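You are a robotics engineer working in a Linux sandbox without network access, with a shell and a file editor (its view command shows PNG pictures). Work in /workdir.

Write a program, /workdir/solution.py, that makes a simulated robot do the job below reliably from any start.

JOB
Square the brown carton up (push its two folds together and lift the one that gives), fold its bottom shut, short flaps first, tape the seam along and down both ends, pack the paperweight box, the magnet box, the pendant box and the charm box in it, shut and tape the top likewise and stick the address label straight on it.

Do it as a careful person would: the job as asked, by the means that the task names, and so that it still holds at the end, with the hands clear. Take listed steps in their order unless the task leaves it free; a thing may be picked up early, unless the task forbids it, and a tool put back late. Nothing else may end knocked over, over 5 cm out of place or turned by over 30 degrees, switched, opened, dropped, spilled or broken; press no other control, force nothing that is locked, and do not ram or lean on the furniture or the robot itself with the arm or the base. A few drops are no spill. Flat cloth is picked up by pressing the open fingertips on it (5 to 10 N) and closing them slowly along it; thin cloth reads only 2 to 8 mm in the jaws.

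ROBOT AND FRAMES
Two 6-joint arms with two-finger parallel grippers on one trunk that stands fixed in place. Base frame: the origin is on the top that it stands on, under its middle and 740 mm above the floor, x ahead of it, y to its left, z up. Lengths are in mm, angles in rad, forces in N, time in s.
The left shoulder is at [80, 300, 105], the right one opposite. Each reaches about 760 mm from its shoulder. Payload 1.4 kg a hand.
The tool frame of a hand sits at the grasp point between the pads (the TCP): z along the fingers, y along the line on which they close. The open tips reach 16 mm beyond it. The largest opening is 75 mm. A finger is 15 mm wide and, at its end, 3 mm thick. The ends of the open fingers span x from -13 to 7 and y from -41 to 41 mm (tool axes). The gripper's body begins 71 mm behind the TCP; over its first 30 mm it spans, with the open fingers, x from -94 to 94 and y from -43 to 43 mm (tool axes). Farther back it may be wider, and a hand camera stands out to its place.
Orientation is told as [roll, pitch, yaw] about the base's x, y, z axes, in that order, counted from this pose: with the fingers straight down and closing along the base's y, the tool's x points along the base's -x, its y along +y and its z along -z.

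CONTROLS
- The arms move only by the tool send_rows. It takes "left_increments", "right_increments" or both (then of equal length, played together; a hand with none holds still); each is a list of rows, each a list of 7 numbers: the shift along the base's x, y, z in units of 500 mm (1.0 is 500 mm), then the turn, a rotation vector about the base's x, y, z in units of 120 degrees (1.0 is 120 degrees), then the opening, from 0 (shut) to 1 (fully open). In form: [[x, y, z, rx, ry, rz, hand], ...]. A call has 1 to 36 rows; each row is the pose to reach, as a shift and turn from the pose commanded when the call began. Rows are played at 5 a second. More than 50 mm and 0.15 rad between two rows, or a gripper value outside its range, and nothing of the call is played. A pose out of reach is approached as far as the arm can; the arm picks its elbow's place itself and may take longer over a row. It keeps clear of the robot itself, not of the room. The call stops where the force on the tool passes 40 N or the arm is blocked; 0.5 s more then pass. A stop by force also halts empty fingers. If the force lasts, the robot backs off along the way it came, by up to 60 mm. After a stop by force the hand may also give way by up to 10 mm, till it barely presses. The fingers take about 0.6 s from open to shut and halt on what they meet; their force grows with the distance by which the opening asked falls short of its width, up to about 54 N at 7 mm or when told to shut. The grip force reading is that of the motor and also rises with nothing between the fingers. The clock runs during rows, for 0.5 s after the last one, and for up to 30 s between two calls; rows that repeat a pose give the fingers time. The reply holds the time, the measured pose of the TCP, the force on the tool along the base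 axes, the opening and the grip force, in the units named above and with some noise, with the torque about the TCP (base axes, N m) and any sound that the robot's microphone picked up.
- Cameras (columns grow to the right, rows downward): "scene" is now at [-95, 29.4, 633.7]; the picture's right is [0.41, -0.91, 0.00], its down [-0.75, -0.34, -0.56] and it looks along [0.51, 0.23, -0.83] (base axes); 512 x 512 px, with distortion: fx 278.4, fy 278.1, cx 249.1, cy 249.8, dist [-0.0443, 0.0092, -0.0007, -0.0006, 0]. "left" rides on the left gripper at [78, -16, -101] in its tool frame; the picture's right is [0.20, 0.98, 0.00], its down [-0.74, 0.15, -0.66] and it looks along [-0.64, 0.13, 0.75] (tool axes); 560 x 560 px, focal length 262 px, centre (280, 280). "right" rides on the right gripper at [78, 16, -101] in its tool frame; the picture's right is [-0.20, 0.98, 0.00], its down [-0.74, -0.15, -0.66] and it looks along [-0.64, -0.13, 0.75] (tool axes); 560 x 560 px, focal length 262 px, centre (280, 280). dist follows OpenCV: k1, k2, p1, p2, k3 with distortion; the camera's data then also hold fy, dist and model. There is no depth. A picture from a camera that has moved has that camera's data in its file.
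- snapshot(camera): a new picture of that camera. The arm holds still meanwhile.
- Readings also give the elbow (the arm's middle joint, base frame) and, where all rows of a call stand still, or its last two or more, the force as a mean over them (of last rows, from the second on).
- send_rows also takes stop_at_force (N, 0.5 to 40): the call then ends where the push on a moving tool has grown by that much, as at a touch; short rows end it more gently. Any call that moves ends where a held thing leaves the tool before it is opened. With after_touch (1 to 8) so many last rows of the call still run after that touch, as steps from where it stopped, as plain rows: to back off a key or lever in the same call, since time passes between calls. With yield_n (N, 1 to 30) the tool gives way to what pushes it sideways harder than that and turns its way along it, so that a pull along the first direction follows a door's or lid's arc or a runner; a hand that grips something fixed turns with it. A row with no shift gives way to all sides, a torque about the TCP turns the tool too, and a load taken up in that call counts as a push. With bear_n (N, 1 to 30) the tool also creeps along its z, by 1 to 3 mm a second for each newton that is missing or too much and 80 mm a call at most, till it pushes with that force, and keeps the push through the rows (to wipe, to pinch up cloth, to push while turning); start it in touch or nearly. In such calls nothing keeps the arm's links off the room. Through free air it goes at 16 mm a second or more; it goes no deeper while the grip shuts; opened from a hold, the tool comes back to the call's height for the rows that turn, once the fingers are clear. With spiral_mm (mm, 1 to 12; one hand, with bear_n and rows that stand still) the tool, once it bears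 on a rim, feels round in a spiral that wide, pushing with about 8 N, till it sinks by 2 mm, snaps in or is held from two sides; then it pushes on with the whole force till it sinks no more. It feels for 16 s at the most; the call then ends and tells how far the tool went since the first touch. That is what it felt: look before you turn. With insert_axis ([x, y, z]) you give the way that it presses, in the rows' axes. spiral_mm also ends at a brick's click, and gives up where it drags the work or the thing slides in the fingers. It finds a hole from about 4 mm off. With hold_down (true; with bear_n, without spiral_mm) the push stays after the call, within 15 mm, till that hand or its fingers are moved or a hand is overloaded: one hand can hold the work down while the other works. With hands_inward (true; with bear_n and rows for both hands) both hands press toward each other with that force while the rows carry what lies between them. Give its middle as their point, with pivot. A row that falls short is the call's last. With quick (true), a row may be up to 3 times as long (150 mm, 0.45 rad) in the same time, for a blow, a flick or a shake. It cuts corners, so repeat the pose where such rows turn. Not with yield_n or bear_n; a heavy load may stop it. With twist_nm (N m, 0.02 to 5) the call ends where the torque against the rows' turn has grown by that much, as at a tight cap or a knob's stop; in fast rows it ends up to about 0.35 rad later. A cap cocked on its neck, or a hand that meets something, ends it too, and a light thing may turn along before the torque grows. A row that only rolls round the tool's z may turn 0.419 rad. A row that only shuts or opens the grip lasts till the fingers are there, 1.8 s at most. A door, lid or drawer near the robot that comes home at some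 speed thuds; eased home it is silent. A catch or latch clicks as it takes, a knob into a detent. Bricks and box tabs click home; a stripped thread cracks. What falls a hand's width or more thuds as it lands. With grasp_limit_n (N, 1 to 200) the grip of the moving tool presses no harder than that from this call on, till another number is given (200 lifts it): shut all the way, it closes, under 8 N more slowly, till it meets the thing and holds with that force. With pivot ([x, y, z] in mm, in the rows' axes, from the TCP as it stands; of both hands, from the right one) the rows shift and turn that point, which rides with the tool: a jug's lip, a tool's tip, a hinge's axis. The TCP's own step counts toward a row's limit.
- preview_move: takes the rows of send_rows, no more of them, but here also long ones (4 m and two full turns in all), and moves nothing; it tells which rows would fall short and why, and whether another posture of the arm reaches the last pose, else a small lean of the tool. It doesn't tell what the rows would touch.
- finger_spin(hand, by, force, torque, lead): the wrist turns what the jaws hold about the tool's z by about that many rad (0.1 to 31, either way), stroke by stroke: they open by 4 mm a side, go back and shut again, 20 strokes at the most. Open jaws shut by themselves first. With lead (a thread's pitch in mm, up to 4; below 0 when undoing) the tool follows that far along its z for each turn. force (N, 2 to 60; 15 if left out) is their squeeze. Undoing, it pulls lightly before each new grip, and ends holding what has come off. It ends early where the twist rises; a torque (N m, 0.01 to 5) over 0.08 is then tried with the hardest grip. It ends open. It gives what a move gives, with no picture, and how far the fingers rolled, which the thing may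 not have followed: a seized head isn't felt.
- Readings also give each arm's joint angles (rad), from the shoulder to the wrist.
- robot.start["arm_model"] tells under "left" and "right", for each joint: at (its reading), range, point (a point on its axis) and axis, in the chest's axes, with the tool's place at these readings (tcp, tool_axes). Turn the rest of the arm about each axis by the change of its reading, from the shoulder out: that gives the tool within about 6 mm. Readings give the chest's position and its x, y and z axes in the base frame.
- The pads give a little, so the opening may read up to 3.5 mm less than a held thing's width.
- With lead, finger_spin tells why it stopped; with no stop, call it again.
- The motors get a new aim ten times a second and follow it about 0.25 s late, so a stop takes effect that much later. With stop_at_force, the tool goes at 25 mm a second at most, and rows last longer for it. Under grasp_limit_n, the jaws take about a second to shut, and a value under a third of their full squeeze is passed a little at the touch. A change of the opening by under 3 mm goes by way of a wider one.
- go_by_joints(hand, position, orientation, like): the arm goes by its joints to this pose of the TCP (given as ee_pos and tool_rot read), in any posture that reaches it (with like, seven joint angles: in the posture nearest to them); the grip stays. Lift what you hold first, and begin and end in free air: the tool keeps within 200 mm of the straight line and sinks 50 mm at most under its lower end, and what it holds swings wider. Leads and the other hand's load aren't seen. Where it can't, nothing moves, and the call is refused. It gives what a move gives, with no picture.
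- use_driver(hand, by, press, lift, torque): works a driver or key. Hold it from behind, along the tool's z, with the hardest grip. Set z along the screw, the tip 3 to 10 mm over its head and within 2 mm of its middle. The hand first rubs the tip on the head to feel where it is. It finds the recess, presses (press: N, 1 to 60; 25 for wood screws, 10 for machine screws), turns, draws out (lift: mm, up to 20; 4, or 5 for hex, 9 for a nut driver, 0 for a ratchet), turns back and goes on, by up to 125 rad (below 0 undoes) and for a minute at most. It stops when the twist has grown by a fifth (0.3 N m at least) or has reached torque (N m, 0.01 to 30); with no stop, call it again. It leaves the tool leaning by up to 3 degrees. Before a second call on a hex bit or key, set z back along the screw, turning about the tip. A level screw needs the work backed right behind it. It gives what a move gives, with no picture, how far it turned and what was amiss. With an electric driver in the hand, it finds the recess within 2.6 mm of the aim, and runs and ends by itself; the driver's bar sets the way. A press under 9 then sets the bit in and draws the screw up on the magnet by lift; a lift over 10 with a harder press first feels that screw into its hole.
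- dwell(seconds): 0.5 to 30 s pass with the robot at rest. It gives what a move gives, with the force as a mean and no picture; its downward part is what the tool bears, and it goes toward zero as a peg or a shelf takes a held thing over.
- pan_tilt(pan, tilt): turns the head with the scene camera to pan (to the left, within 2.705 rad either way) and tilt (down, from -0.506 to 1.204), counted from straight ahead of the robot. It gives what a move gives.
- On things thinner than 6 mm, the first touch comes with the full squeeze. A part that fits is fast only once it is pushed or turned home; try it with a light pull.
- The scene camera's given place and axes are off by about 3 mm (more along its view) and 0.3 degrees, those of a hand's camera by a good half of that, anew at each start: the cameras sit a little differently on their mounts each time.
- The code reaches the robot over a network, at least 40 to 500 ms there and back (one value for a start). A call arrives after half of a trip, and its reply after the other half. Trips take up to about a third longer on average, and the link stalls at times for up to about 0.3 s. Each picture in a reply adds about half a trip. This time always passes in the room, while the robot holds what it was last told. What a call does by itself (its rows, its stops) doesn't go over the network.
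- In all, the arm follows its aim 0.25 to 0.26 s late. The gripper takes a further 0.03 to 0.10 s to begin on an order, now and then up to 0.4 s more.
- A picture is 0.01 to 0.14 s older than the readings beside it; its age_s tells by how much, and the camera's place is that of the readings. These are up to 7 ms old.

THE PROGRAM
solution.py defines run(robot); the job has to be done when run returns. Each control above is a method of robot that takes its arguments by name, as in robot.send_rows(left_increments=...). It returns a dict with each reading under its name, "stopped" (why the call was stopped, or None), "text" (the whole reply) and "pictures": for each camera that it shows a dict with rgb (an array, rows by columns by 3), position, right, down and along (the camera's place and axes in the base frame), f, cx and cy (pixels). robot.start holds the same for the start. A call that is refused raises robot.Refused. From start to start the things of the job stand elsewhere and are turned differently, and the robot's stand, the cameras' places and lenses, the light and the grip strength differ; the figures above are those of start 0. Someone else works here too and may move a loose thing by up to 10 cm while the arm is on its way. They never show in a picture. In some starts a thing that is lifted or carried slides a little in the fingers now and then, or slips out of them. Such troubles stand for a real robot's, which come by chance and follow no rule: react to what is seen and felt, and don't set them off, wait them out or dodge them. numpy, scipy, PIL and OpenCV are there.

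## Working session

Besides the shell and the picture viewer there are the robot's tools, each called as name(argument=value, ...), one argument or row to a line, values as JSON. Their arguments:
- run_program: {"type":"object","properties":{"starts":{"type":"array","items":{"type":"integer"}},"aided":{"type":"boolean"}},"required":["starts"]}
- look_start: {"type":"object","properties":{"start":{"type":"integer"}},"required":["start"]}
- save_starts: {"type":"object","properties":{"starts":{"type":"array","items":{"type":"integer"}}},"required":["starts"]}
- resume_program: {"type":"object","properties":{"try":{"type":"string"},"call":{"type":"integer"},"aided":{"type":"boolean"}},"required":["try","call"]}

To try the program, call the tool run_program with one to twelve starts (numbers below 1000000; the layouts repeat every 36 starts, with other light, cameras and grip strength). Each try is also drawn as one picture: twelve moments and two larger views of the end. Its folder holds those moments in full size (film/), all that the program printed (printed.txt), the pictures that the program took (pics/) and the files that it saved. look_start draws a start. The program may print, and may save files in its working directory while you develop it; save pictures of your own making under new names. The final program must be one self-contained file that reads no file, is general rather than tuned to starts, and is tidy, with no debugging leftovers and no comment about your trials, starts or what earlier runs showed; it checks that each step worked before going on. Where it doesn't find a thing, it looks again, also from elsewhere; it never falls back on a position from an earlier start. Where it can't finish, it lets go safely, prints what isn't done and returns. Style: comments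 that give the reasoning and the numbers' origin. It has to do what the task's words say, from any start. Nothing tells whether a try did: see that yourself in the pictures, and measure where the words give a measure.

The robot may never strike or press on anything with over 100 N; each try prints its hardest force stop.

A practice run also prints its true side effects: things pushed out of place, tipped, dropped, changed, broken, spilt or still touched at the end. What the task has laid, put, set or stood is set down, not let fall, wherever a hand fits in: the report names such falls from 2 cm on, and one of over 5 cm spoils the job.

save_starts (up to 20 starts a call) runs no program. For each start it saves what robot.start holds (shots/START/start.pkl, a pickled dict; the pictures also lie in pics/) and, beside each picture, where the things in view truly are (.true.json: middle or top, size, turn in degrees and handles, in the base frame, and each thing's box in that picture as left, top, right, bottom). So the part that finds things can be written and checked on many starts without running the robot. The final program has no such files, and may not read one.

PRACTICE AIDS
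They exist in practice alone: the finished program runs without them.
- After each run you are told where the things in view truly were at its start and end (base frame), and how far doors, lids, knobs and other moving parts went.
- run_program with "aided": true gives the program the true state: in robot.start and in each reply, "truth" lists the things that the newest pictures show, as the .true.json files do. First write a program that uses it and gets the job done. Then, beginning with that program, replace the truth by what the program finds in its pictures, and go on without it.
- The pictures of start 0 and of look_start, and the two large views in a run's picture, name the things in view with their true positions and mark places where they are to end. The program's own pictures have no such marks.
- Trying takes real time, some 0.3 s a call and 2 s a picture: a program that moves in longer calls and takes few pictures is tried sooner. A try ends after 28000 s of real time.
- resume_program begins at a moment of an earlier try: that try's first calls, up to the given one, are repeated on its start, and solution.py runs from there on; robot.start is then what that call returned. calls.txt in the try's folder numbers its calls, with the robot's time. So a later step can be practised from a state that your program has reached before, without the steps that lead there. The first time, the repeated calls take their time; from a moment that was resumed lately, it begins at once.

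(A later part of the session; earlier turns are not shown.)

View /workdir/runs/112_start2405/film.png

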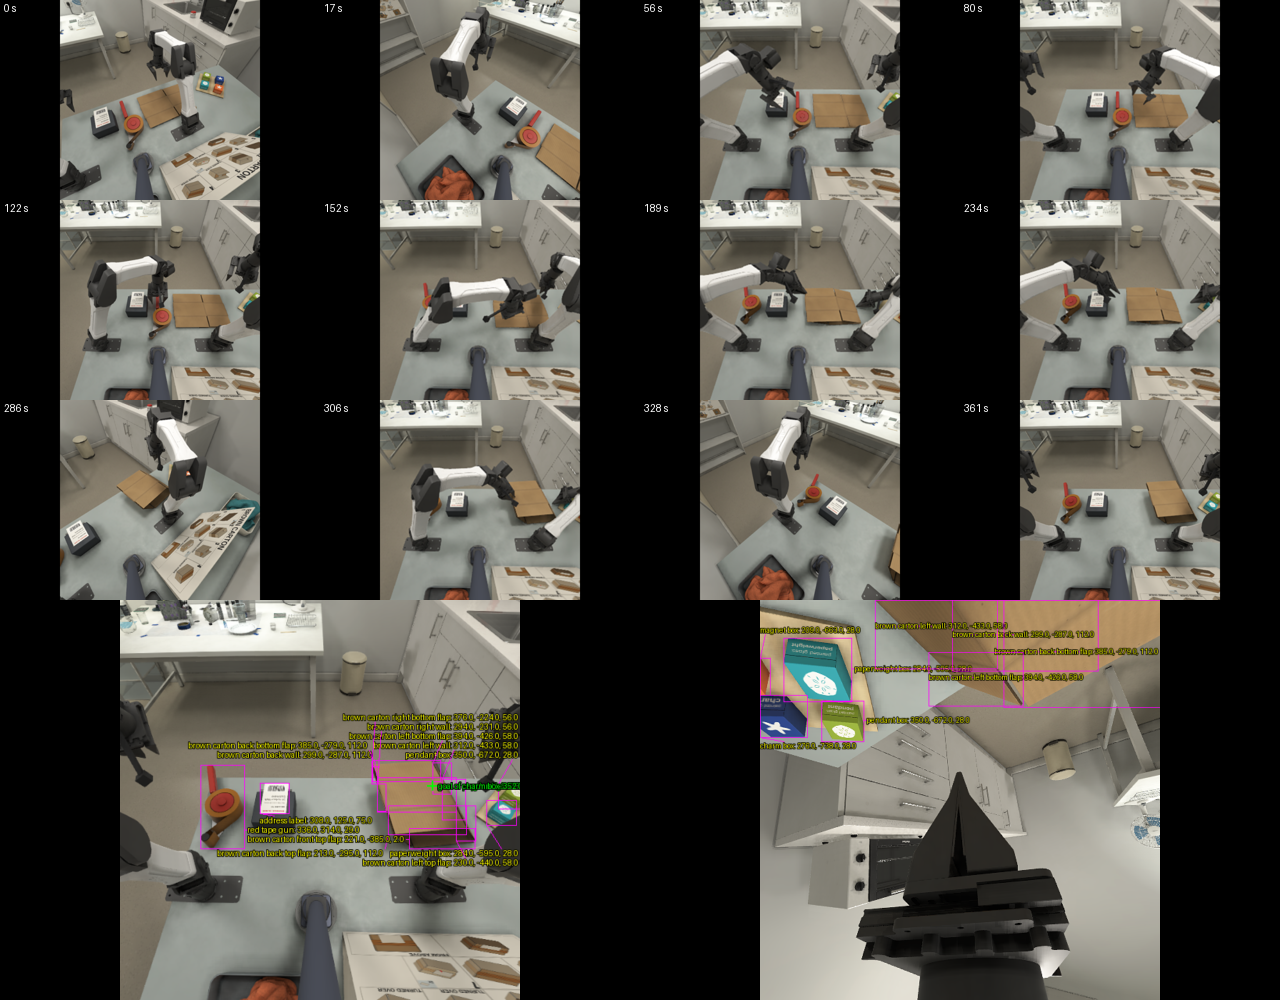

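```bash
cd /workdir; cat src/e_carton.py
```

```text
# ---------------------------------------------------------------- sliding flat things

def drag(bench, names, fingertips, way, z, force):
    """Slides a flat thing of height z through a list of poses. fingertips(pose) gives the aims that press on it."""
    arms = bench.arms

    def stage(pose, height=z, push=0):
        return {h: a.but(height * UP, push=-push * UP) for h, a in fingertips(pose).items()}

    arms.travel(**stage(way[0], z + 75))
    arms.settle(LEVEL, **stage(way[0], z + 55))
    bench.confirm(names, *fingertips(way[0]))
    bench.home.setdefault(names[0], way[0])
    arms.follow(stage(way[0]), stage(way[0], push=force / 2), speed=80)
    check(all(arms.point(h)[2] < z + 12 for h in fingertips(way[0])), 'a finger has landed on something else')
    arms.follow(*(stage(pose, push=force) for pose in way), speed=90)
    goal = stage(way[-1], push=force)
    for _ in range(2):          # the drag bends the arms back by 10 to 20 mm
        arms.move(**{h: arms.aim[h].but((a.p - arms.point(h)) * LEVEL) for h, a in goal.items()}, speed=80)
    arms.move(**{h: a.but(p=arms.point(h), push=0 * X) for h, a in goal.items()})
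    arms.move(**stage(way[-1], z + 75))


def slide_board(bench, goal):
    """With goods on it, the board is pressed by the shut fingers in the gap between them, and may turn as it likes.
    Empty, it is pressed by the open fingers, which also turn it."""
    arms = bench.arms
    for attempt in range(4):
        goods = [name for name in GOODS if name in bench.pose]
        for name in goods:
            bench.see(name)
        start = bench.see('board').copy()
        end = np.r_[goal[:2], start[2] if goods else goal[2]]
        if norm(start[:2] - end[:2]) < 18 and abs(start[2] - end[2]) < 10 * DEG:
            return
        check(attempt < 3, 'the board does not slide')

        def fingertips(pose, x, y, k):
            return {'right': Aim(at(pose, x, y), down(pose[2] + k * np.pi / 2), 0 if goods else 75)}

        def cost(spot):
            aim = fingertips(start, *spot)['right']
            finger = np.array([(*aim.but(30 * UP).p - back * aim.R[:, 0], 0) for back in (0, 20)])     # it flares backward
            gap = min([30] + [arms.blocks[name].gaps(finger).min() for name in goods])
            return 10 * (30 - gap) ** 2 + norm(spot[:2]) ** 2 / 2 + arms.crowding(
                *({'right': fingertips(p, *spot)['right'].but(8 * UP)} for p in (start, end)), touching=('board', *GOODS))

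        spot = min(((x, y, k) for x in range(-12, 13, 6) for y in range(-12, 13, 6) for k in range(4)), key=cost)
        drag(bench, ['board', *goods], lambda pose: fingertips(pose, *spot), [start, end], 8, 14)       # at 4 N only the fingers slide
        bench.note('board', end)
        for name in goods:
            bench.note(name, bench.pose[name][:3] + (end - start) * LEVEL)


def fold_tips(pose, lean=42):
    """Fingertips on the table 14 mm outside the flat carton's folds, leaning in. The left jaws, one above the
    other, are 7 mm open to catch the fold that gives."""
    a = pose[2]
    return {'left': Aim(at(pose, FLAT / 2 + 14, 0, 3), down(a + 285 * DEG, 45 * DEG, a + 195 * DEG), 7),
            'right': Aim(at(pose, -FLAT / 2 - 14, 0, 2), down(a - 115 * DEG, lean * DEG, a - 25 * DEG), 0)}


def lay_flat_carton(bench):
    """Slides the flat carton in front of the robot, with the fold that gives on the left."""
    arms = bench.arms

    def tightness(pose, *size):
        return 10 * max(20 - bench.room(plain_block(pose, pose[2], *size, 11), 'carton'), 0) ** 2

    goal = min((vec(x, y, np.pi / 2) for x in (285, 305) for y in range(-260, 141, 20)),
               key=lambda p: tightness(p, FLAT, OPEN) + arms.crowding(fold_tips(p), touching=('carton',)) + abs(p[1] + 40) + p[0])
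    for attempt in range(9):
        start = bench.see('carton').copy()
        to_turn = wrap(goal[2] - start[2])
        if norm(start[:2] - goal[:2]) < 20 and abs(to_turn) < 6 * DEG:
            return
        check(attempt < 8, 'the flat carton does not slide into place')
        end = np.r_[goal[:2], start[2] + np.clip(to_turn, -45 * DEG, 45 * DEG)]
        if abs(to_turn) > 25 * DEG:         # it is turned where its corners have room to swing
            end[:2] = min(((x, y) for x in (285, 305, 325) for y in range(-260, 141, 20)), key=lambda p: norm(p - goal[:2]) + sum(
                tightness(vec(*p, a), FLAT, OPEN) for a in np.linspace(start[2], start[2] + to_turn, 7)))
        far = norm(end[:2] - start[:2]) > 120       # then it first comes away from its neighbours
        way = [start, np.r_[(start[:2] + end[:2]) / 2, start[2] + (end[2] - start[2]) * (0 if far else .5)], end]

        def fingertip(hand, pose, x, y, yaw):
            p = at(pose, x, y)
            return Aim(p, down(bearing(hand, p) + yaw, .25, bearing(hand, p)), 0)

        def stages(**spots):
            return [{h: fingertip(h, pose, *spot).but(11 * UP) for h, spot in spots.items()} for pose in way]

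        spots = [(x, y, yaw) for x in (-130, -65, 0, 65, 130) for y in (-90, 0, 90) for yaw in (-1.2, 0, 1.2)]
        own = {h: {spot: arms.crowding(*stages(**{h: spot}), touching=('carton',), alone=True) for spot in spots} for h in HANDS}
        pairs = sorted(((l, r) for l in spots for r in spots if norm(vec(*l[:2]) - r[:2]) > 180),
                       key=lambda p: own['left'][p[0]] + own['right'][p[1]] + norm(np.add(*p)[:2]) + 20 * abs(np.array(p)[:, 2]).sum())
        pair = min(pairs[:60], key=lambda p: arms.crowding(*stages(left=p[0], right=p[1]), touching=('carton',)) // 30)
        drag(bench, ['carton'], lambda pose: {h: fingertip(h, pose, *spot) for h, spot in zip(HANDS, pair)}, way, 10, 8)
        bench.note('carton', end)


# ---------------------------------------------------------------- squaring the carton up

def folds_together(left, right, angle, force):
    """The two aims, pushing toward each other. While the carton is flattish, the right finger also bears on the table,
    or it would ride up over its fold."""
    push = force * unit(left.p - right.p)
    return {'left': left.but(push=-push), 'right': right.but(push=push - np.interp(angle, (0, 50), (7, 2.2)) * UP)}


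def open_carton(bench):
    """Pushes the folds together and lifts the left one, till the short walls stand upright."""
    arms, pose = bench.arms, bench.pose['carton']
    tips, u = fold_tips(pose, 12), heading(pose[2])
    arms.travel(**{h: a.but(60 * UP) for h, a in tips.items()})
    extra = arms.settle(LEVEL, **{h: a.but(20 * UP) for h, a in tips.items()})
    bench.confirm(['carton'], within=10)
    arms.move(**{h: a.but(extra[h], push=-2 * UP) for h, a in tips.items()}, speed=80)
    left, right = (tips[h].but(p=arms.point(h)) for h in HANDS)
    check(max(left.p[2], right.p[2]) < 9, 'a finger has landed on the carton')
    right.p[2] = min(right.p[2], 0)

    # The right finger slides the carton till its other fold is between the left jaws. It stands steeply for that,
    # or it would dig into the table, and only then leans out of the rising wall's way.
    arms.move(left=left.but(push=-2 * UP), right=[right.but(push=-1.5 * UP), right.but(36 * u, push=u - 1.5 * UP)], speed=50)
    tips = fold_tips(pose)
    arms.move(right=tips['right'].but(p=arms.point('right'), push=2 * u - 5 * UP), rest=1)
    left, right = (tips[h].but(p=arms.point(h)) for h in HANDS)
    shut = norm(left.p - right.p)
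    check(abs(shut - FLAT - 8) < 14, 'the folds are not between the fingers')
    drift = max(bench.work_y() - 40 - (right.p + LONG / 2 * u)[1], 0) * Y        # into the left hand's easy reach
    middle = right.p + (LONG / 2 + 12) * u          # of the wall that stays down

    def stage(angle, force, lift):
        shift = drift * np.clip((angle - 30) / 60, 0, 1)
        fold = left.but(140 * ((np.cos(angle * DEG) - 1) * u + np.sin(angle * DEG) * UP) + lift * UP)
        return folds_together(fold.but(shift), right.but(shift), angle, force)

    def closed_by():
        """A hand that has lost its fold springs on by 35 mm or more, which must not be taken for the carton's giving."""
        check(max(norm(arms.point(h) - arms.aim[h].p) for h in HANDS) < 26, 'a fold has slipped from its finger')
        return shut - norm(arms.point('left') - arms.point('right'))

    bench.maybe = [('tube', np.r_[middle[:2], pose[2]])]
    arms.follow(stage(0, 10, 0))
    for force in (12, 16, 20, 24):      # the creases give at about 15 N
        arms.follow(stage(0, force, 25), speed=100)
        if closed_by() > 8:
            break
    arms.follow(stage(30, 14, 4), speed=100)
    check(closed_by() > 12, 'the fold does not give')
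    bench.form = 'tube'         # it won't lie flat again
    bench.note('carton', np.r_[(middle + drift)[:2], pose[2], np.pi / 2])
    arms.follow(stage(50, 10, 4), stage(70, 8, 4), stage(90, 6, 4), speed=90)
    check(abs(shut - closed_by() - np.hypot(LONG, SHORT)) < 27, 'the fold has slipped away')


def corner_aim(pose, angle, push=0 * X, deep=7):
    """The left jaws astride the open carton's upper left corner, with its short walls at an angle in degrees."""
    toward = pose[2] + 195 * DEG
    R = down(toward + np.pi / 2, np.interp(angle, (100, 137), (40, 25)) * DEG, toward)
    return Aim(at(pose, LONG / 2 - 3 + 142 * np.cos(angle * DEG), 0, 2 + 142 * np.sin(angle * DEG)) + deep * R[:, 2], R, 30, push)


def raise_walls(bench):
    """Brings the walls of a half-open carton upright, with the right finger behind the fold that stays down."""
    arms, pose = bench.arms, bench.pose['carton']
    u, start = heading(pose[2]), np.clip(pose[3] / DEG, 7, 90)
    stop = fold_tips(np.r_[at(pose, (FLAT - LONG) / 2)[:2], pose[2]])['right']
    arms.travel(left=corner_aim(pose, start, deep=-50), right=stop.but(50 * UP - 10 * u))
    extra = arms.settle(left=corner_aim(pose, start, deep=-25))['left']
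    arms.move(left=corner_aim(pose, start).but(extra), right=[stop.but(-5 * u), stop.but(8 * u, push=u - 3 * UP)], speed=60)
    check(arms.point('right')[2] < 9, 'a finger has landed on something else')
    arms.follow(*(folds_together(corner_aim(pose, angle), stop.but(12 * u), angle, np.interp(angle, (30, 90), (14, 5)))
                  for angle in np.linspace(start, 90, 6)), speed=70)


def set_creases(bench):
    """Card springs back, so the walls are bent on to 137 degrees, from where they come to rest about square."""
    arms, pose = bench.arms, bench.pose['carton']
    u = heading(pose[2])
    arms.move(left=corner_aim(pose, 100, -5 * UP - 2 * u, 10), speed=60)
    right = arms.aim['right'].but(push=0 * X)
    arms.move(right=[right.but(-15 * u + 10 * UP), right.but(-45 * u + 60 * UP), right.but(-130 * u + 110 * UP)])
    arms.move(left=[corner_aim(pose, angle, -4 * UP - 1.5 * u) for angle in (112, 124, 137)], speed=60, rest=1)
    arms.move(left=[corner_aim(pose, 115, deep=0), corner_aim(pose, 95, deep=-20), corner_aim(pose, 95, deep=-80)], speed=70)
    bench.note('carton', pose - vec(*25 * u[:2], 0, 0))


def square_up(bench):
    if bench.form == 'flat':
        lay_flat_carton(bench)
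        open_carton(bench)
    else:
        raise_walls(bench)
    set_creases(bench)
    check(abs(bench.see('carton')[3] - np.pi / 2) < 22 * DEG, 'the carton has not stayed open')


# ---------------------------------------------------------------- turning the carton over

def plan_tumble(arms, start, ends, half, angles, rolls, bias):
    """The most convenient of the ends, and for each hand a list of aims with the directions in which they press.
    One hand turns the carton with two open fingertips; the other's shut tip is a pivot. A place is the point
    between the hands, the heading across their line, and how far the carton has been turned about it."""

    def aim_at(hand, place, roll, slant):
        point, (a, turned) = vec(*place[:3]), place[3:]
        e, n, s = heading(a), heading(a + np.pi / 2), SIDE[hand]
        inward = -s * unit(2 * half * n + bias * turn(turned * DEG * n) @ UP)
        if roll is None:
            return Aim(point - half * inward, down(a, slant[0] * DEG, a - s * slant[1] * DEG), 0), inward
        R = turn((roll + turned) * DEG * n) @ frame(-s * n * np.cos(slant * DEG) + e * np.sin(slant * DEG), e)
        return Aim(point - (half + 7.5 * abs(np.sin(slant * DEG))) * inward, R, 50), inward     # on the tips' edges

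    @functools.lru_cache(None)
    def cost(hand, spot, roll, slant, out):
        aim, inward = aim_at(hand, (*spot, 0), roll, slant)
        return arms.crowding({hand: aim.but(-out * inward)}, touching=('carton',), alone=True)

    def plan(hand, roll, places):
        """A turning hand may slant anew at each place, about its two tips; the pivot keeps one lean."""
        slants = list(itertools.product((55, 45), (75, 55))) if roll is None else (9, -4, 22, -17, 35, -30)
        costs = np.array([[3 * i + cost(hand, place[:4], roll and roll + place[4], slant, 25 * (place in (places[0], places[-1])))
                           for i, slant in enumerate(slants)] for place in places])
        best = [costs.sum(0).argmin()] * len(places) if roll is None else costs.argmin(1)
        return costs[range(len(places)), best].sum(), [(hand, place, roll, slants[i]) for place, i in zip(places, best)]

    options = []
    for end, (active, passive), angle, away in itertools.product(ends, (HANDS, HANDS[::-1]), angles, (14, 20)):
        # High enough for the corners, 167 mm out, to clear the table; the turning hand points away from its foot.
        middle = 335, end[1], 183, SIDE[active] * away * DEG
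        places = [(*start, 0), (*start + 25 * np.eye(4)[2], 0), *((*middle, angle * k / 6) for k in range(7)),
                  (*end + 25 * np.eye(4)[2], angle), (*end, angle)]
        pivot_cost, pivot = plan(passive, None, places)
        for roll in rolls:
            if 10 < roll + angle < 230:     # the wrist's range
                turning_cost, turning = plan(active, roll, places)
                options.append((pivot_cost + turning_cost + 3 * away, end, {active: turning, passive: pivot}))
    print('tumble', [(round(o[0]), *[(h, w[0][2], round(w[-1][1][4]), round(w[3][1][3] / DEG), int(o[1][1])) for h, w in o[2].items()][0]) for o in sorted(options, key=lambda o: o[0])[:4]])  #DEV
    _, end, ways = min(options, key=lambda option: option[0])
    return end, {h: [aim_at(*step) for step in way] for h, way in ways.items()}


def tumble(bench, start, ends, half, angles, rolls, squeeze, bias=0.):
    """Clamps the carton by its left and right wall, half mm from its middle, turns it by one of the angles (degrees)
    about the line between the hands, and sets it down at one of the ends, which it returns. With the left hand
    higher by bias, the squeeze keeps the creases open."""
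    arms, squeeze = bench.arms, squeeze + 2 * min(bench.tries, 2)
    end, ways = plan_tumble(arms, start, ends, half, angles, rolls, bias)
    last = len(ways['left']) - 1

    def stage(k, force=0., out=0., rise=0.):
        return {h: way[k][0].but(rise * UP - out * way[k][1], push=force * way[k][1] + .5 * UP * (0 < k < last))
                for h, way in ways.items()}

    def spread():
        return norm(arms.point('left') - arms.point('right')) - norm(stage(0)['left'].p - stage(0)['right'].p)

    arms.travel(**stage(0, out=28))
    arms.settle(**stage(0, out=14))
    bench.confirm(['carton'])
    arms.follow(stage(0, 2), speed=60)
    out = np.clip(spread() / 2, -6, 6)
    arms.follow(stage(0, squeeze, out))
    squeezed = spread()
    check(abs(squeezed) < 16, 'the carton is not between the hands')
    arms.follow(*(stage(k, squeeze, out) for k in range(1, last)), speed=110)
    held = abs(spread() - squeezed) < 14
    arms.follow(stage(last, squeeze, out, -3), speed=50, rest=1)
    arms.follow(stage(last, 0, out), stage(last, 0, 32, 12), speed=80)
    check(held, 'the carton has slipped from the hands')
    return end


def stand_on_top_flaps(bench):
    """Turns the open carton so that its bottom flaps, which lie away from the robot, point up. It is held above its
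    middle and toward these flaps, for the hands to clear the table before and after. The two open fingertips lie
    across their wall more than along it, which keeps the carton square."""
    if bench.form == 'upturned':        # a failed attempt may leave it standing, or let its walls sink
        return
    if bench.form == 'flat' or abs(bench.pose['carton'][3] - np.pi / 2) > 22 * DEG:
        square_up(bench)
    x, y, a, slope = bench.pose['carton']
    over, ahead = 24, 16
    z = (SHORT + CARD) / 2 + over
    ends = [vec(bench.work_x(305, 'upturned') - over, y, OPEN / 2 + ahead, 0) for y in bench.work_y() + vec(0, -20, -45)]
    ends = ends[:1] + [end for end in ends[1:] if bench.room(plain_block(end + over * np.eye(4)[0], 0, SHORT, LONG, 0), 'carton') > 25]
    bench.maybe = [('upturned', vec(ends[0][0] + over, ends[0][1], np.pi / 2, 0, 0, 0, 0))]
    end = tumble(bench, vec(*at((x, y, a), z / np.tan(slope), -ahead, z), a - np.pi / 2), ends, (LONG + CARD) / 2,
                 [-90], range(135, 226, 15), 9, 12)
    bench.form = 'upturned'
    bench.note('carton', (end[0] + over, end[1], np.pi / 2, 0, 0, 0, 0))
    bench.arms.travel(**PARK)
    bench.see('carton')


def turn_upright(bench):
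    """Turns the carton from its top flaps onto its taped bottom. It is held just above the flaps' hinges."""
    place, z = bench.see('carton')[:3], 98
    # A failed attempt may leave it upright already. Its outline is the same then, but there is no tape on top.
    if bench.form == 'upturned' and (not bench.tries or seam_is_taped(bench)):
        ends = [vec(bench.work_x(310, 'upright'), bench.work_y() + dy, ON_FLAPS - z, 0) for dy in (0, 35)]
        end = tumble(bench, vec(*place[:2], z, place[2]), ends, (SHORT + CARD) / 2, [180, -180], range(15, 226, 15), 7)
        place = end[[0, 1, 3]]
    bench.form = 'upright'
    bench.note('carton', (*place, 0, 0, 0, 0))
    bench.arms.travel(**PARK)
    bench.see('carton')


def swing(bench, goal):
    """Pinches a standing long flap and slides the carton to a pose. The hand keeps its lean, or it would tilt it."""
    arms = bench.arms
    for attempt in range(3):
        start = bench.pose['carton'][:3].copy()
        if norm(start[:2] - goal[:2]) < 18 and abs(start[2] - goal[2]) < 5 * DEG:
            return
        check(attempt < 2 or norm((start - goal) * vec(1, 1, 200)) < 45, 'the carton does not turn into place')
        height = bench.box()[0][2] + 42

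        def way(side, flip, lean, gap=0):
            return [Aim(at(pose, 0, side * SHORT / 2, height), down(pose[2] + flip, lean), gap)
                    for pose in np.linspace(start, goal, 5)]

        options = [(h, side, flip, lean * DEG) for h in HANDS for side in (1, -1) for flip in (0, np.pi) for lean in (0, 15, 30, 45)]
        hand, *grip = min(options, key=lambda o: 50 * o[3] + arms.crowding(
            *({o[0]: aim} for aim in way(*o[1:])[::2] + [a.back(65) for a in way(*o[1:], 60)[::4]]), touching=('carton',), alone=True))
        other = HANDS[hand == 'left']
        arms.travel(**{other: PARK[other], hand: way(*grip, 60)[0].back(65)})
        arms.move(**{hand: way(*grip, 60)[0]}, speed=100)
        arms.grip(hand, 0)
        pinched = arms.gap(hand) > .8
        if pinched:
            arms.move(**{hand: way(*grip)[1:]})
            arms.settle(LEVEL, **{hand: way(*grip)[-1]})
            bench.note('carton', np.r_[goal, bench.pose['carton'][3:]])
        arms.grip(hand, 40)
        arms.move(**{hand: arms.aim[hand].back(65)})
        bench.see('carton')


# ---------------------------------------------------------------- folding the flaps

def flap_aim(hinge, out, angle, radius, R, force, off):
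    """A shut fingertip over the outer face of a flap that is folded by an angle in degrees; out is its outward side."""
    face = np.cos(angle * DEG) * out + np.sin(angle * DEG) * UP
    return Aim(hinge + radius * (np.cos(angle * DEG) * UP - np.sin(angle * DEG) * out) + off * face, R, 0, -force * face)


def short_flaps(bench, pose, angles, force=0., off=0., radius=54):
    """Both hands on the short flaps, each at its angle. They push with the very tips, since the fingers' backs are
    slippery, and with the straight flanks outward, so that the grippers pass edgewise between the long flaps."""
    return {h: flap_aim(at(pose, SIDE[h] * LONG / 2, 0, bench.box()[0][2] - 5), SIDE[h] * heading(pose[2]), angle, radius,
                        down(pose[2] + np.pi * (h == 'left'), np.interp(angle, (0, 90, 130, 172), (58, 45, 33, 3)) * DEG), force, off + 6)
            for h, angle in zip(HANDS, np.broadcast_to(angles, 2))}


def fold_short_flaps(bench):
    """A crease springs back by about 40 %, and the long flaps jam on short ones that stand over 10 degrees open.
    So the short flaps are pushed far down into the carton. That is done one at a time, for the wrists to pass, while
    the other hand steadies the carton, pressing near its own flap's hinge. Goods under the left flap stop it at
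    about 120 degrees."""
    arms = bench.arms
    if bench.tries:         # a failed attempt may have shifted it
        swing(bench, packing_pose(bench) if bench.packed else vec(bench.work_x(305, 'upturned'), bench.work_y(), np.pi / 2))
    pose = bench.pose['carton']

    def aim(hand, angle, force=0., radius=54):
        return short_flaps(bench, bench.pose['carton'], angle, force, 0, radius)[hand]

    arms.travel(**short_flaps(bench, pose, 0, off=24))
    bench.confirm(['carton'])
    arms.follow(*(short_flaps(bench, pose, *step) for step in ((0, 0), (20, 2), (45, 2.5), (70, 2.5), (90, 3))), speed=70)
    depth = {}
    for h, other in (HANDS, HANDS[::-1]):
        arms.move(**{other: [aim(other, 65, 0, 42), aim(other, 65, 2, 26), aim(other, 90, 7, 26)]}, speed=80)
        angles = (90, 105, 120, 135) if bench.packed and h == 'left' else (90, 105, 125, 145, 160, 172)
        arms.move(**{h: [aim(h, 65, 0, 42)] * (h == 'right') + [aim(h, angle, 3) for angle in angles]}, speed=70, rest=1)
        depth[h] = bench.box()[0][2] - 5 - arms.point(h)[2] + 25 * (angles[-1] < 150)
        arms.move(**{h: [aim(h, angle) for angle in angles[-2::-1]]}, speed=90)
        bench.confirm(['carton'], within=30, follow=True)       # the push drags it along a little
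    arms.follow(*(short_flaps(bench, bench.pose['carton'], *step) for step in ((65, 0, 0), (30, 0, 30))), speed=90)
    arms.move(**{h: arms.aim[h].but(50 * UP + SIDE[h] * 50 * Y) for h in HANDS})
    bench.expect_flaps(0, 0, 85)
    check(min(depth.values()) > 25, 'a short flap has not gone down')
    check(bench.see('carton')[5] > 55 * DEG, 'the short flaps stand open')


def fold_long_flaps(bench):
    """The creases need 7 N to come flat, and then rest about half open."""
    arms = bench.arms
    top, a, e, n = bench.box()

    def aim(hand, angle, force=0., off=0.):
        top, _, e, n = bench.box()
        out = SIDE[hand] * n
        along = -UP - out * np.tan(np.interp(angle, (0, 90), (56, 43)) * DEG) + .18 * (hand == 'right') * e
        return flap_aim(top - 2 * UP + SHORT / 2 * out, out, angle, 52, frame(along, -e), force, off + 4)

    def fold(*hands):
        """Halfway first, which bends the arm by no more than 14 N if the flap jams on a short one."""
        arms.move(**{h: [aim(h, *step) for step in ((0, 0), (20, 2), (58, 3.5))] for h in hands}, speed=70)
        if max(norm(arms.point(h) - arms.aim[h].p) for h in hands) > 24:
            arms.move(**{h: aim(h, 0, off=30) for h in hands})
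            raise Trouble('a long flap jams on a short one')
        arms.move(**{h: [aim(h, 72, 4.5), aim(h, 92, 7)] for h in hands}, speed=70, rest=1)

    if bench.packed:
        # The far short flap could not be overbent, so the left jaws go astride the left long flap: the inner finger
        # holds the short flap down while the right long flap closes over it, and the outer one backs the carton.
        astride = Aim(top + 62 * e + 48 * n - 9 * UP, down(a), 50, -2 * UP - 2.5 * n)
        above = astride.but(100 * UP + 22 * n, push=0 * X)
        arms.travel(left=above, right=aim('right', 0, off=25))
        arms.move(left=[above.but(-50 * UP - 6 * n), astride.but(10 * n), astride], speed=70)
        try:
            fold('right')
        finally:
            arms.move(left=[above.but(-70 * UP - 7 * n), above])
        bench.expect_flaps(0, 47, 87)
        bench.see('carton')         # it has given way a little
        arms.travel(left=aim('left', 0, off=25))
        fold('left')
    else:
        arms.travel(**{h: aim(h, 0, off=28) for h in HANDS})
        fold(*HANDS)
    heights = [arms.point(h)[2] - top[2] for h in HANDS]
    arms.move(**{h: [aim(h, 85), aim(h, 60), aim(h, 30, off=30), aim(h, 30, off=30).back(60)] for h in HANDS}, speed=90)
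    bench.expect_flaps(47, 47, 87)
    check(min(bench.see('carton')[3:5]) > 25 * DEG and max(heights) < 14, 'a long flap has not gone down')


def shut(bench):
    """Folds the long flaps over the short ones, with the seam heading 15 degrees left of straight ahead, where the
    left arm reaches both its ends with the tape gun. If they have jammed, the short ones are bent down anew."""
    if max(bench.pose['carton'][3:5]) < 25 * DEG:       # the long flaps still stand
        if bench.tries:
            fold_short_flaps(bench)
        swing(bench, vec(bench.work_x(295, bench.form), bench.work_y(), 15 * DEG))
    fold_long_flaps(bench)
```

```bash
cd /workdir; cat src/d_bench.py; cat src/g_run.py; ls runs/112_start2405 runs/112_start2405/pics; cut -c1-150 runs/112_start2405/calls.txt | head -120
```

```text
# ---------------------------------------------------------------- the bench

FEET = [plain_block(NOMINAL_BASE[h], 0, 92, 200, 20) for h in HANDS] + [plain_block((0, 0), 0, 104, 104, 20)]


class Bench:
    """The robot, and where the things on the table were last seen."""

    def __init__(self, robot):
        self.arms = Arms(robot)
        self.eyes = Eyes(self.arms)
        self.pose, self.home = {}, {}       # home: where a thing that was moved out of its place belongs
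        self.form = 'flat'                  # of the carton
        self.maybe = []                     # other forms and poses that a step under way may leave it in
        self.packed = {}                    # the goods in the carton, with their slots
        self.label_side = None              # from which side the label was pinched
        self.tries = 0                      # how often the present step has failed
        self.gun_fell = None                # where, till it is found lying as it should
        self.carrying = None                # the hand, the thing, the pose that it had, and the aim of the grip

    def kind(self, name):
        return KINDS[self.form if name == 'carton' else name]

    def note(self, name, pose):
        if name in GOODS:       # they start on the board, but may be moved or fall off it
            off = 'board' in self.pose and self.arms.blocks['board'].gaps(vec([*pose[:2], 0, 0]))[0] > 0
            pose = np.r_[pose[:3], 0 if off else 8]
        self.pose[name] = np.array(pose, float)
        self.arms.blocks[name] = Block(self.kind(name).bulk(pose), pose[2])

    def forget(self, name):
        self.pose.pop(name, None)
        self.arms.blocks.pop(name, None)

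    def release(self):
        """Notes that nothing is carried any more."""
        hand, self.carrying = self.carrying[0], None
        self.arms.load[hand], self.arms.held[hand] = None, NO_BALLS

    def lose_gun(self, place):
        """Notes about where the gun has fallen. With the usual clearance, this block covers it standing too."""
        self.gun_fell = place * LEVEL
        self.arms.blocks['gun'] = plain_block(place, 0, 240, 240, 82)

    def room(self, block, but):
        """The gap between a block and the nearest foot or other thing."""
        others = FEET + [b for name, b in self.arms.blocks.items() if name != but]
        return min(b.gaps(block.floor()).min() for b in others)

    def look(self, camera, toward):
        if camera == 'scene':
            self.eyes.turn_head(.75 * np.sign(toward[1]) * (abs(toward[1]) > 330))
        return self.eyes.look(camera)

    def look_at_load(self, hand, *cameras):
        """Pictures in which what a hand holds doesn't count as a part of the robot."""
        balls, self.arms.held[hand] = self.arms.held[hand], NO_BALLS
        pictures = [self.look(camera, self.arms.point(hand)) for camera in cameras]
        self.arms.held[hand] = balls
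        return pictures

    def match(self, name, pictures, guess, trust=0):
        """Fits a thing to pictures. Things that stand on it, or could be taken for it, are left out."""
        kind = self.kind(name)
        unclear = {'card': ('board', 'gun', *GOODS), 'wood': ('carton', *GOODS), 'red': ('magnet box',),
                   'magnet box': ('gun',)}.get(kind.colour, ())
        others = [part for n in unclear if n in self.pose for part in self.kind(n).bulk(self.pose[n])]
        if name == 'label':
            pictures = lit_as_at(guess, pictures)
        if name == 'board':     # in warm light the floor has the same colour
            front, right, left = self.arms.table
            others += [slab(p, 0, 400, 400, 0, 0) for p in ((front + 195, guess[1]), (guess[0], right - 195), (guess[0], left + 195))]
        return fit(pictures, kind.colour, kind.shape, guess, kind.steps, others, kind.cells, trust)

    def hunt(self, name, pictures, least):
        """Whether these pictures show a thing anywhere on the table; its pose is noted."""
        kind, (front, right, left) = self.kind(name), self.arms.table
        known = self.pose.get(name, vec(0, 0, 0, 8)[:len(kind.steps)])
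        origin = np.r_[0, 0, 0, known[3:]]
        parts = kind.shape(origin)
        layers = [(kind.colour, parts, [])] + [('dark', feeder_shape(origin), parts)] * (name == 'label')
        top = np.vstack(parts)[:, 2].max()
        for guess in search(pictures, top if top < 100 else top / 2, layers, (0, front, right, left)):
            turns = range(4 if top > 100 else 1)        # a tall thing's outline on a level says little about its heading
            pose, overlap = max((self.match(name, pictures, np.r_[guess + k * np.pi / 4 * UP, known[3:]]) for k in turns),
                                key=lambda match: match[1])
            if name == 'label':         # the feeder must be under it
                _, feeder = fit(lit_as_at(pose, pictures), 'dark', feeder_shape, pose, (0, 0, 0), label_shape(pose), (5,), 1)
                overlap = min(overlap, feeder + .1)
            if overlap > least and pose[0] < front and right < pose[1] < left:
                pose[2] = known[2] + wrap(pose[2] - known[2], kind.symmetry)
                self.note(name, pose)
                return True
        return False

    def find(self, name, pictures=()):
        """Searches for a thing: in these pictures, then with the free hands elsewhere and through their cameras."""
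        chance = np.random.default_rng(2)
        for attempt in range(4):
            if pictures and self.hunt(name, pictures, self.kind(name).least - .04 * attempt):
                return
            check(attempt < 3, f'the {name} is not to be seen')
            pictures = []
            for h in HANDS:
                if self.carrying and self.carrying[0] == h:
                    continue
                target = at(self.pose[name]) if name in self.pose and attempt < 2 else vec(250, SIDE[h] * 250 * attempt, 0)
                try:
                    for _, aim in self.eyes.viewpoints(h, target, attempt, chance) if attempt else ():
                        self.arms.travel(**{h: aim})
                        pictures.append(self.eyes.look(h))
                    self.arms.travel(**{h: (PARK, AHEAD, PARK)[attempt][h]})
                except Trouble:
                    pass
            pictures += self.eyes.look_round()

    def update(self, name, pictures, trust=0):
        pose, overlap = self.match(name, pictures, self.pose[name], trust)
        if overlap > self.kind(name).least:
            self.note(name, pose)
        else:
            self.find(name, pictures)

    def see(self, name, *cameras):
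        """The pose of a thing, from a new look with the head and these hands."""
        self.update(name, [self.look(c, self.pose[name]) for c in ('scene', *cameras)])
        return self.pose[name]

    def guesses(self):
        """The forms and poses that the carton may have after a step has failed. Flaps rest open, half open or shut."""
        for form, pose in [(self.form, self.pose['carton']), *self.maybe]:
            if form == 'flat':
                yield form, pose
            elif form == 'tube':
                yield 'flat', np.r_[at(pose, (FLAT - LONG) / 2)[:2], pose[2]]
                for slope in (10, 35, 60, 90):
                    yield form, np.r_[pose[:3], slope * DEG]
            else:
                for flaps in ((0, 0, 0), (0, 0, 85), (47, 47, 87), (90, 90, 90)):
                    yield form, np.r_[pose[:3], vec(*flaps) * DEG, pose[6]]

    def review(self):
        """Finds out anew how all things lie."""
        pictures, fits = self.eyes.look_round(), []
        for self.form, guess in list(self.guesses()):
            pose, overlap = self.match('carton', pictures, guess)
            if self.form != 'tube' or 7 * DEG < pose[3] < 140 * DEG:      # the flat carton is as high as a tube at 5 degrees
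                fits.append((overlap, self.form, pose))
        _, self.form, pose = max(fits, key=lambda option: option[0])
        self.note('carton', pose)
        for name in list(self.pose):
            self.update(name, pictures, trust=1)

    def confirm(self, names, *cameras, within=15, follow=False):
        """A last look before things are touched, with the hands staying where they are: someone may have moved them.
        With follow, a lesser shift is noted."""
        pictures = [self.look(c, self.pose[names[0]]) for c in ('scene', *cameras)]
        for name in names:
            pose, overlap = self.match(name, pictures, self.pose[name], trust=1)
            moved = norm((pose - self.pose[name])[:3] / self.kind(name).steps[:3])
            check(moved < within and overlap > self.kind(name).least - .2, f'the {name} has moved')
            if follow:
                self.note(name, np.r_[pose[:3], self.pose[name][3:]])

    def box(self):
        """The middle of the standing carton's top, its heading, and unit vectors along and across its seam."""
        x, y, a = self.pose['carton'][:3]
        return vec(x, y, BODY if self.form == 'upright' else ON_FLAPS), a, heading(a), heading(a + np.pi / 2)

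    def expect_flaps(self, *degrees):
        self.note('carton', np.r_[self.pose['carton'][:3], vec(*degrees) * DEG, self.pose['carton'][6]])

    def work_x(self, best, form):
        """The distance that suits the arms best, unless the table ends too soon. The carton's bottom may overhang,
        but on its open flaps it needs both long ones, 72 mm out, on the table."""
        return min(best, self.arms.table[0] - (55 if form == 'upright' else 80))

    def work_y(self):
        """The carton is worked on a little right of the middle, which suits the left hand's taping, but 140 mm
        (its half diagonal and a margin) from the things on either side."""
        spans = [(b.floor()[:, 1].min(), b.floor()[:, 1].max()) for n, b in self.arms.blocks.items() if n != 'carton']
        right = max([-400] + [high for low, high in spans if low + high < 0])
        left = min([400] + [low for low, high in spans if low + high > 0])
        return float(np.clip(-30, right + 140, left - 140))


def get_bearings(bench):
    """Finds the things, then uses them as landmarks to learn where the cameras and the fingertips truly are."""
    arms, eyes = bench.arms, bench.eyes
    arms.blocks['unknown'] = plain_block((300, 0), 0, 440, 1700, 80)
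    pictures = eyes.look_round()
    arms.move(**{h: arms.aim[h].but(50 * UP) for h in HANDS})
    arms.travel(**PARK)
    pictures += eyes.look_round()
    front, right, _ = arms.table = table_edges(pictures)
    for name, gap, height in (('counter', 14, 160), ('oven', 150, 425)):        # off the table's front right corner
        arms.blocks[name] = plain_block((front + gap + 312, right - gap - 300), 0, 600, 600, height)
    for name in ('gun', 'label', *GOODS, 'board', 'carton'):
        bench.find(name, pictures)
    if slot_side(pictures, bench.pose['carton']) < 0:
        bench.note('carton', bench.pose['carton'] + vec(0, 0, np.pi))
    for h in HANDS:
        pictures += eyes.tour(h, [at(bench.pose['board'], z=40), at(bench.pose['gun'], 37, 8, 45)])
        arms.travel(**{h: PARK[h]})
    eyes.adjust(pictures)
    del arms.blocks['unknown']
    for name in ('gun', 'label', *GOODS, 'board', 'carton'):
        pose, overlap = bench.match(name, pictures[:6], bench.pose[name])
        bench.note(name, pose)


# ---------------------------------------------------------------- the job

STEPS = [('finding the things', get_bearings),
         ('making room', make_room),
         ('laying the flat carton in front', lay_flat_carton),  #DEV
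         ('squaring the carton up', square_up),
         ('standing it bottom up', stand_on_top_flaps),
         ('folding the short bottom flaps', fold_short_flaps),
         ('folding the long bottom flaps', shut),
         ('taping the bottom', tape),
         ('turning the carton upright', turn_upright),
         ('packing the goods', pack),
         ('folding the short top flaps', fold_short_flaps),
         ('folding the long top flaps', shut),
         ('taping the top', tape),
         ('sticking the label on', stick_label),
         ('putting the board and the gun back', tidy_up)]


def set_down(bench):
    """Lays what is carried back where it was taken from."""
    arms, (hand, name, pose, aim) = bench.arms, bench.carrying
    if arms.gap(hand) < 10 and name != 'label':         # it has slipped out, and is looked for from there
        bench.release()
        if name == 'gun':
            bench.lose_gun(arms.point(hand))
        else:
            bench.note(name, np.r_[arms.point(hand)[:2], pose[2:]])
    elif name == 'gun':
        put_gun(bench, pose)
    else:
        arms.travel(**{hand: aim.but(90 * UP)})
        arms.move(**{hand: aim}, speed=70)
        arms.grip(hand, 75)
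        bench.release()
        bench.note(name, pose)
        arms.move(**{hand: aim.but(90 * UP, gap=75)})


def clear_hands(bench, keep=None):
    """Ends all pressing, takes the hands out of the work and empties them, without letting anything fall."""
    arms = bench.arms
    if 'carton' in bench.pose:      # flaps may have sprung up
        parts = [part for form, pose in bench.guesses() for part in KINDS[form].shape(pose)]
        arms.blocks['carton'] = Block([np.vstack(parts)], bench.pose['carton'][2])
    for h in HANDS:
        pinches = arms.gap(h) > arms.aim[h].gap + 1 and not (bench.carrying and bench.carrying[0] == h)
        with contextlib.suppress(Trouble):
            arms.move(**{h: Aim(arms.point(h), arms.axes(h), min(arms.gap(h) + 12, 75) if pinches else None)}, rest=2)
    for h in HANDS * 2:         # one hand may have to go before the other can
        with contextlib.suppress(Trouble):
            arms.withdraw(h)
    if bench.carrying and bench.carrying[1] != keep:
        set_down(bench)
    arms.travel(**PARK)


def work(bench, steps):
    """Does the steps in their order. One that fails is begun again from empty hands and a new look at all things."""
    failures = Trouble, bench.arms.robot.Refused, ValueError        # the last: no pose to choose from, or a fit without data
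    for done, (name, step) in enumerate(steps):
        bench.maybe = []
        for bench.tries in range(5):
            bench.arms.margin = 25 + 8 * bench.tries        # that leads to other poses than those that failed
            try:
                if bench.tries:
                    clear_hands(bench, keep='label')        # it would stick wherever it was laid
                if bench.gun_fell is not None:
                    recover_gun(bench)
                if bench.tries and 'carton' in bench.pose:
                    bench.review()
                step(bench)
                break
            except failures as trouble:
                print(f'While {name}: {trouble}.')
        else:
            try:
                clear_hands(bench)
            except failures as trouble:
                print(f'While letting go: {trouble}.')
            print('Not done:', '; '.join(name for name, _ in steps[done:]) + '.')
            return


def run(robot):
    work(Bench(robot), STEPS)
runs/112_start2405:
calls.txt
film
film.png
pics
printed.txt
solution.py

runs/112_start2405/pics:
000_left.json
000_left.png
000_right.json
000_right.png
000_scene.json
000_scene.png
002_scene.json
002_scene.png
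004_scene.json
004_scene.png
006_scene.json
006_scene.png
012_scene.json
012_scene.png
014_scene.json
014_scene.png
016_scene.json
016_scene.png
019_left.json
019_left.png
021_left.json
021_left.png
023_left.json
023_left.png
026_left.json
026_left.png
028_left.json
028_left.png
031_left.json
031_left.png
033_left.json
033_left.png
036_left.json
036_left.png
038_left.json
038_left.png
040_left.json
040_left.png
043_left.json
043_left.png
045_left.json
045_left.png
049_right.json
049_right.png
051_right.json
051_right.png
054_right.json
054_right.png
057_right.json
057_right.png
059_right.json
059_right.png
062_right.json
062_right.png
064_right.json
064_right.png
066_right.json
066_right.png
069_right.json
069_right.png
071_right.json
071_right.png
074_right.json
074_right.png
076_right.json
076_right.png
078_right.json
078_right.png
081_right.json
081_right.png
085_scene.json
085_scene.png
086_left.json
086_left.png
090_scene.json
090_scene.png
091_left.json
091_left.png
097_left.json
097_left.png
098_scene.json
098_scene.png
107_scene.json
107_scene.png
108_left.json
108_left.png
109_scene.json
109_scene.png
115_scene.json
115_scene.png
116_left.json
116_left.png
117_right.json
117_right.png
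125_scene.json
125_scene.png
130_scene.json
130_scene.png
156_scene.json
156_scene.png
158_scene.json
158_scene.png
160_scene.json
160_scene.png
183_scene.json
183_scene.png
185_scene.json
185_scene.png
187_scene.json
187_scene.png
205_scene.json
205_scene.png
207_scene.json
207_scene.png
209_scene.json
209_scene.png
228_scene.json
228_scene.png
230_scene.json
230_scene.png
232_scene.json
232_scene.png
1 1.4 s pan_tilt
2 1.7 s snapshot
3 4.1 s pan_tilt
4 4.4 s snapshot
5 6.3 s pan_tilt
6 6.6 s snapshot
7 8.3 s send_rows
8 10.1 s send_rows
9 11.9 s send_rows
10 13.7 s pan_tilt
11 13.9 s snapshot
12 16.4 s pan_tilt
13 16.6 s snapshot
14 18.6 s pan_tilt
15 18.9 s snapshot
16 29.2 s send_rows
17 29.4 s snapshot
18 32.0 s send_rows
19 32.3 s snapshot
20 33.9 s send_rows
21 34.1 s snapshot
22 35.9 s send_rows
23 36.2 s snapshot
24 38.8 s send_rows
25 39.0 s snapshot
26 44.7 s send_rows
27 44.9 s snapshot
28 46.7 s send_rows
29 47.0 s snapshot
30 49.8 s send_rows
31 50.0 s snapshot
32 51.6 s send_rows
33 51.9 s snapshot
34 53.4 s send_rows
35 53.7 s snapshot
36 55.7 s send_rows
37 56.0 s snapshot
38 57.3 s send_rows
39 57.6 s snapshot
40 60.8 s send_rows
41 62.9 s send_rows
42 63.1 s snapshot
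43 65.7 s send_rows
44 66.0 s snapshot
45 70.8 s send_rows
46 71.1 s snapshot
47 73.0 s send_rows
48 73.3 s snapshot
49 75.3 s send_rows
50 75.6 s snapshot
51 80.0 s send_rows
52 80.2 s snapshot
53 82.7 s send_rows
54 82.9 s snapshot
55 84.7 s send_rows
56 85.0 s snapshot
57 86.3 s send_rows
58 86.6 s snapshot
59 88.2 s send_rows
60 88.5 s snapshot
61 90.5 s send_rows
62 90.7 s snapshot
63 93.5 s send_rows
64 93.8 s snapshot
65 95.2 s send_rows
66 95.5 s snapshot
67 97.2 s send_rows
68 97.5 s snapshot
69 100.3 s send_rows
70 117.3 s send_rows
71 117.6 s snapshot
72 118.0 s snapshot
73 119.2 s send_rows
74 120.4 s send_rows
75 121.4 s send_rows
76 121.7 s snapshot
77 122.1 s snapshot
78 123.9 s send_rows
79 125.1 s send_rows
80 127.5 s send_rows
81 129.3 s send_rows
82 129.6 s snapshot
83 130.0 s snapshot
84 133.5 s send_rows
85 135.5 s send_rows
86 136.4 s send_rows
87 137.8 s send_rows
88 139.0 s send_rows
89 140.8 s send_rows
90 142.4 s send_rows
91 142.7 s snapshot
92 143.1 s snapshot
93 143.8 s snapshot
94 148.5 s send_rows
95 149.9 s send_rows
96 151.1 s send_rows
97 152.1 s send_rows
98 152.4 s snapshot
99 152.8 s snapshot
100 153.2 s snapshot
101 155.4 s send_rows
102 156.8 s send_rows
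103 158.0 s send_rows
104 158.9 s send_rows
105 160.1 s send_rows
106 161.5 s send_rows
107 161.8 s snapshot
108 165.2 s send_rows
109 166.6 s send_rows
110 168.0 s send_rows
111 169.0 s send_rows
112 169.3 s snapshot
113 170.9 s send_rows
114 172.9 s send_rows
115 174.7 s send_rows
116 176.2 s send_rows
117 177.4 s send_rows
118 178.6 s send_rows
119 179.8 s send_rows
120 181.2 s send_rows
```

```bash
cd /workdir; sed -n 120,215p runs/112_start2405/calls.txt | cut -c1-200; ls runs/112_start2405/film; cat runs/112_start2405/pics/156_scene.json | head -c 1200
```

```text
120 181.2 s send_rows
121 182.2 s go_by_joints
122 183.2 s go_by_joints
123 184.5 s send_rows
124 185.9 s send_rows
125 187.3 s send_rows
126 188.7 s send_rows
127 190.1 s send_rows
128 191.8 s send_rows
129 193.2 s send_rows
130 194.6 s send_rows
131 196.0 s send_rows
132 199.2 s send_rows
133 200.9 s send_rows
134 202.6 s pan_tilt
135 202.9 s snapshot
136 205.3 s pan_tilt
137 205.6 s snapshot
138 207.6 s pan_tilt
139 207.8 s snapshot
140 214.1 s send_rows
141 216.5 s send_rows
142 217.7 s send_rows
143 218.7 s send_rows
144 220.9 s send_rows
145 222.2 s send_rows
146 223.2 s go_by_joints
147 224.2 s go_by_joints
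148 225.5 s send_rows
149 226.9 s send_rows
150 228.3 s send_rows
151 229.7 s send_rows
152 231.1 s send_rows
153 232.5 s send_rows
154 234.1 s send_rows
155 235.5 s send_rows
156 236.9 s send_rows
157 239.7 s send_rows
158 241.5 s send_rows
159 243.3 s pan_tilt
160 243.6 s snapshot
161 246.0 s pan_tilt
162 246.3 s snapshot
163 248.2 s pan_tilt
164 248.5 s snapshot
165 255.1 s send_rows
166 257.7 s send_rows
167 258.9 s send_rows
168 259.9 s send_rows
169 262.1 s send_rows
170 266.7 s send_rows
171 268.6 s send_rows
172 271.0 s send_rows
173 273.1 s send_rows
174 274.5 s send_rows
175 276.0 s send_rows
176 277.4 s send_rows
177 281.7 s send_rows
178 283.7 s send_rows
179 285.5 s pan_tilt
180 285.8 s snapshot
181 288.2 s pan_tilt
182 288.5 s snapshot
183 290.4 s pan_tilt
184 290.7 s snapshot
185 298.1 s send_rows
186 299.8 s send_rows
187 301.9 s send_rows
188 303.0 s send_rows
189 304.0 s send_rows
190 306.2 s send_rows
191 307.6 s send_rows
192 309.0 s send_rows
193 310.4 s send_rows
194 311.8 s send_rows
195 313.4 s send_rows
196 317.4 s send_rows
197 319.6 s send_rows
198 321.7 s send_rows
199 322.9 s send_rows
200 324.7 s pan_tilt
201 325.0 s snapshot
202 327.4 s pan_tilt
203 327.7 s snapshot
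204 329.6 s pan_tilt
205 329.9 s snapshot
206 337.0 s send_rows
207 338.8 s send_rows
208 340.2 s send_rows
209 341.4 s send_rows
210 342.4 s send_rows
211 344.7 s send_rows
212 346.1 s send_rows
213 347.5 s send_rows
214 348.9 s send_rows
215 350.2 s send_rows
00_0s.png
01_17s.png
02_56s.png
03_80s.png
04_122s.png
05_152s.png
06_189s.png
07_234s.png
08_286s.png
09_306s.png
10_328s.png
11_361s.png
{"position": [-106.7, -49.6, 635.5], "right": [-0.6812, -0.7321, 0.0], "down": [-0.5946, 0.5533, -0.5834], "along": [0.4271, -0.3974, -0.8122], "f": 289.0, "cx": 249.1, "cy": 249.8, "fy": 288.7, "dist": [-0.0443, 0.0092, -0.0007, -0.0006, 0], "model": "radial", "age_s": 0.039}
```

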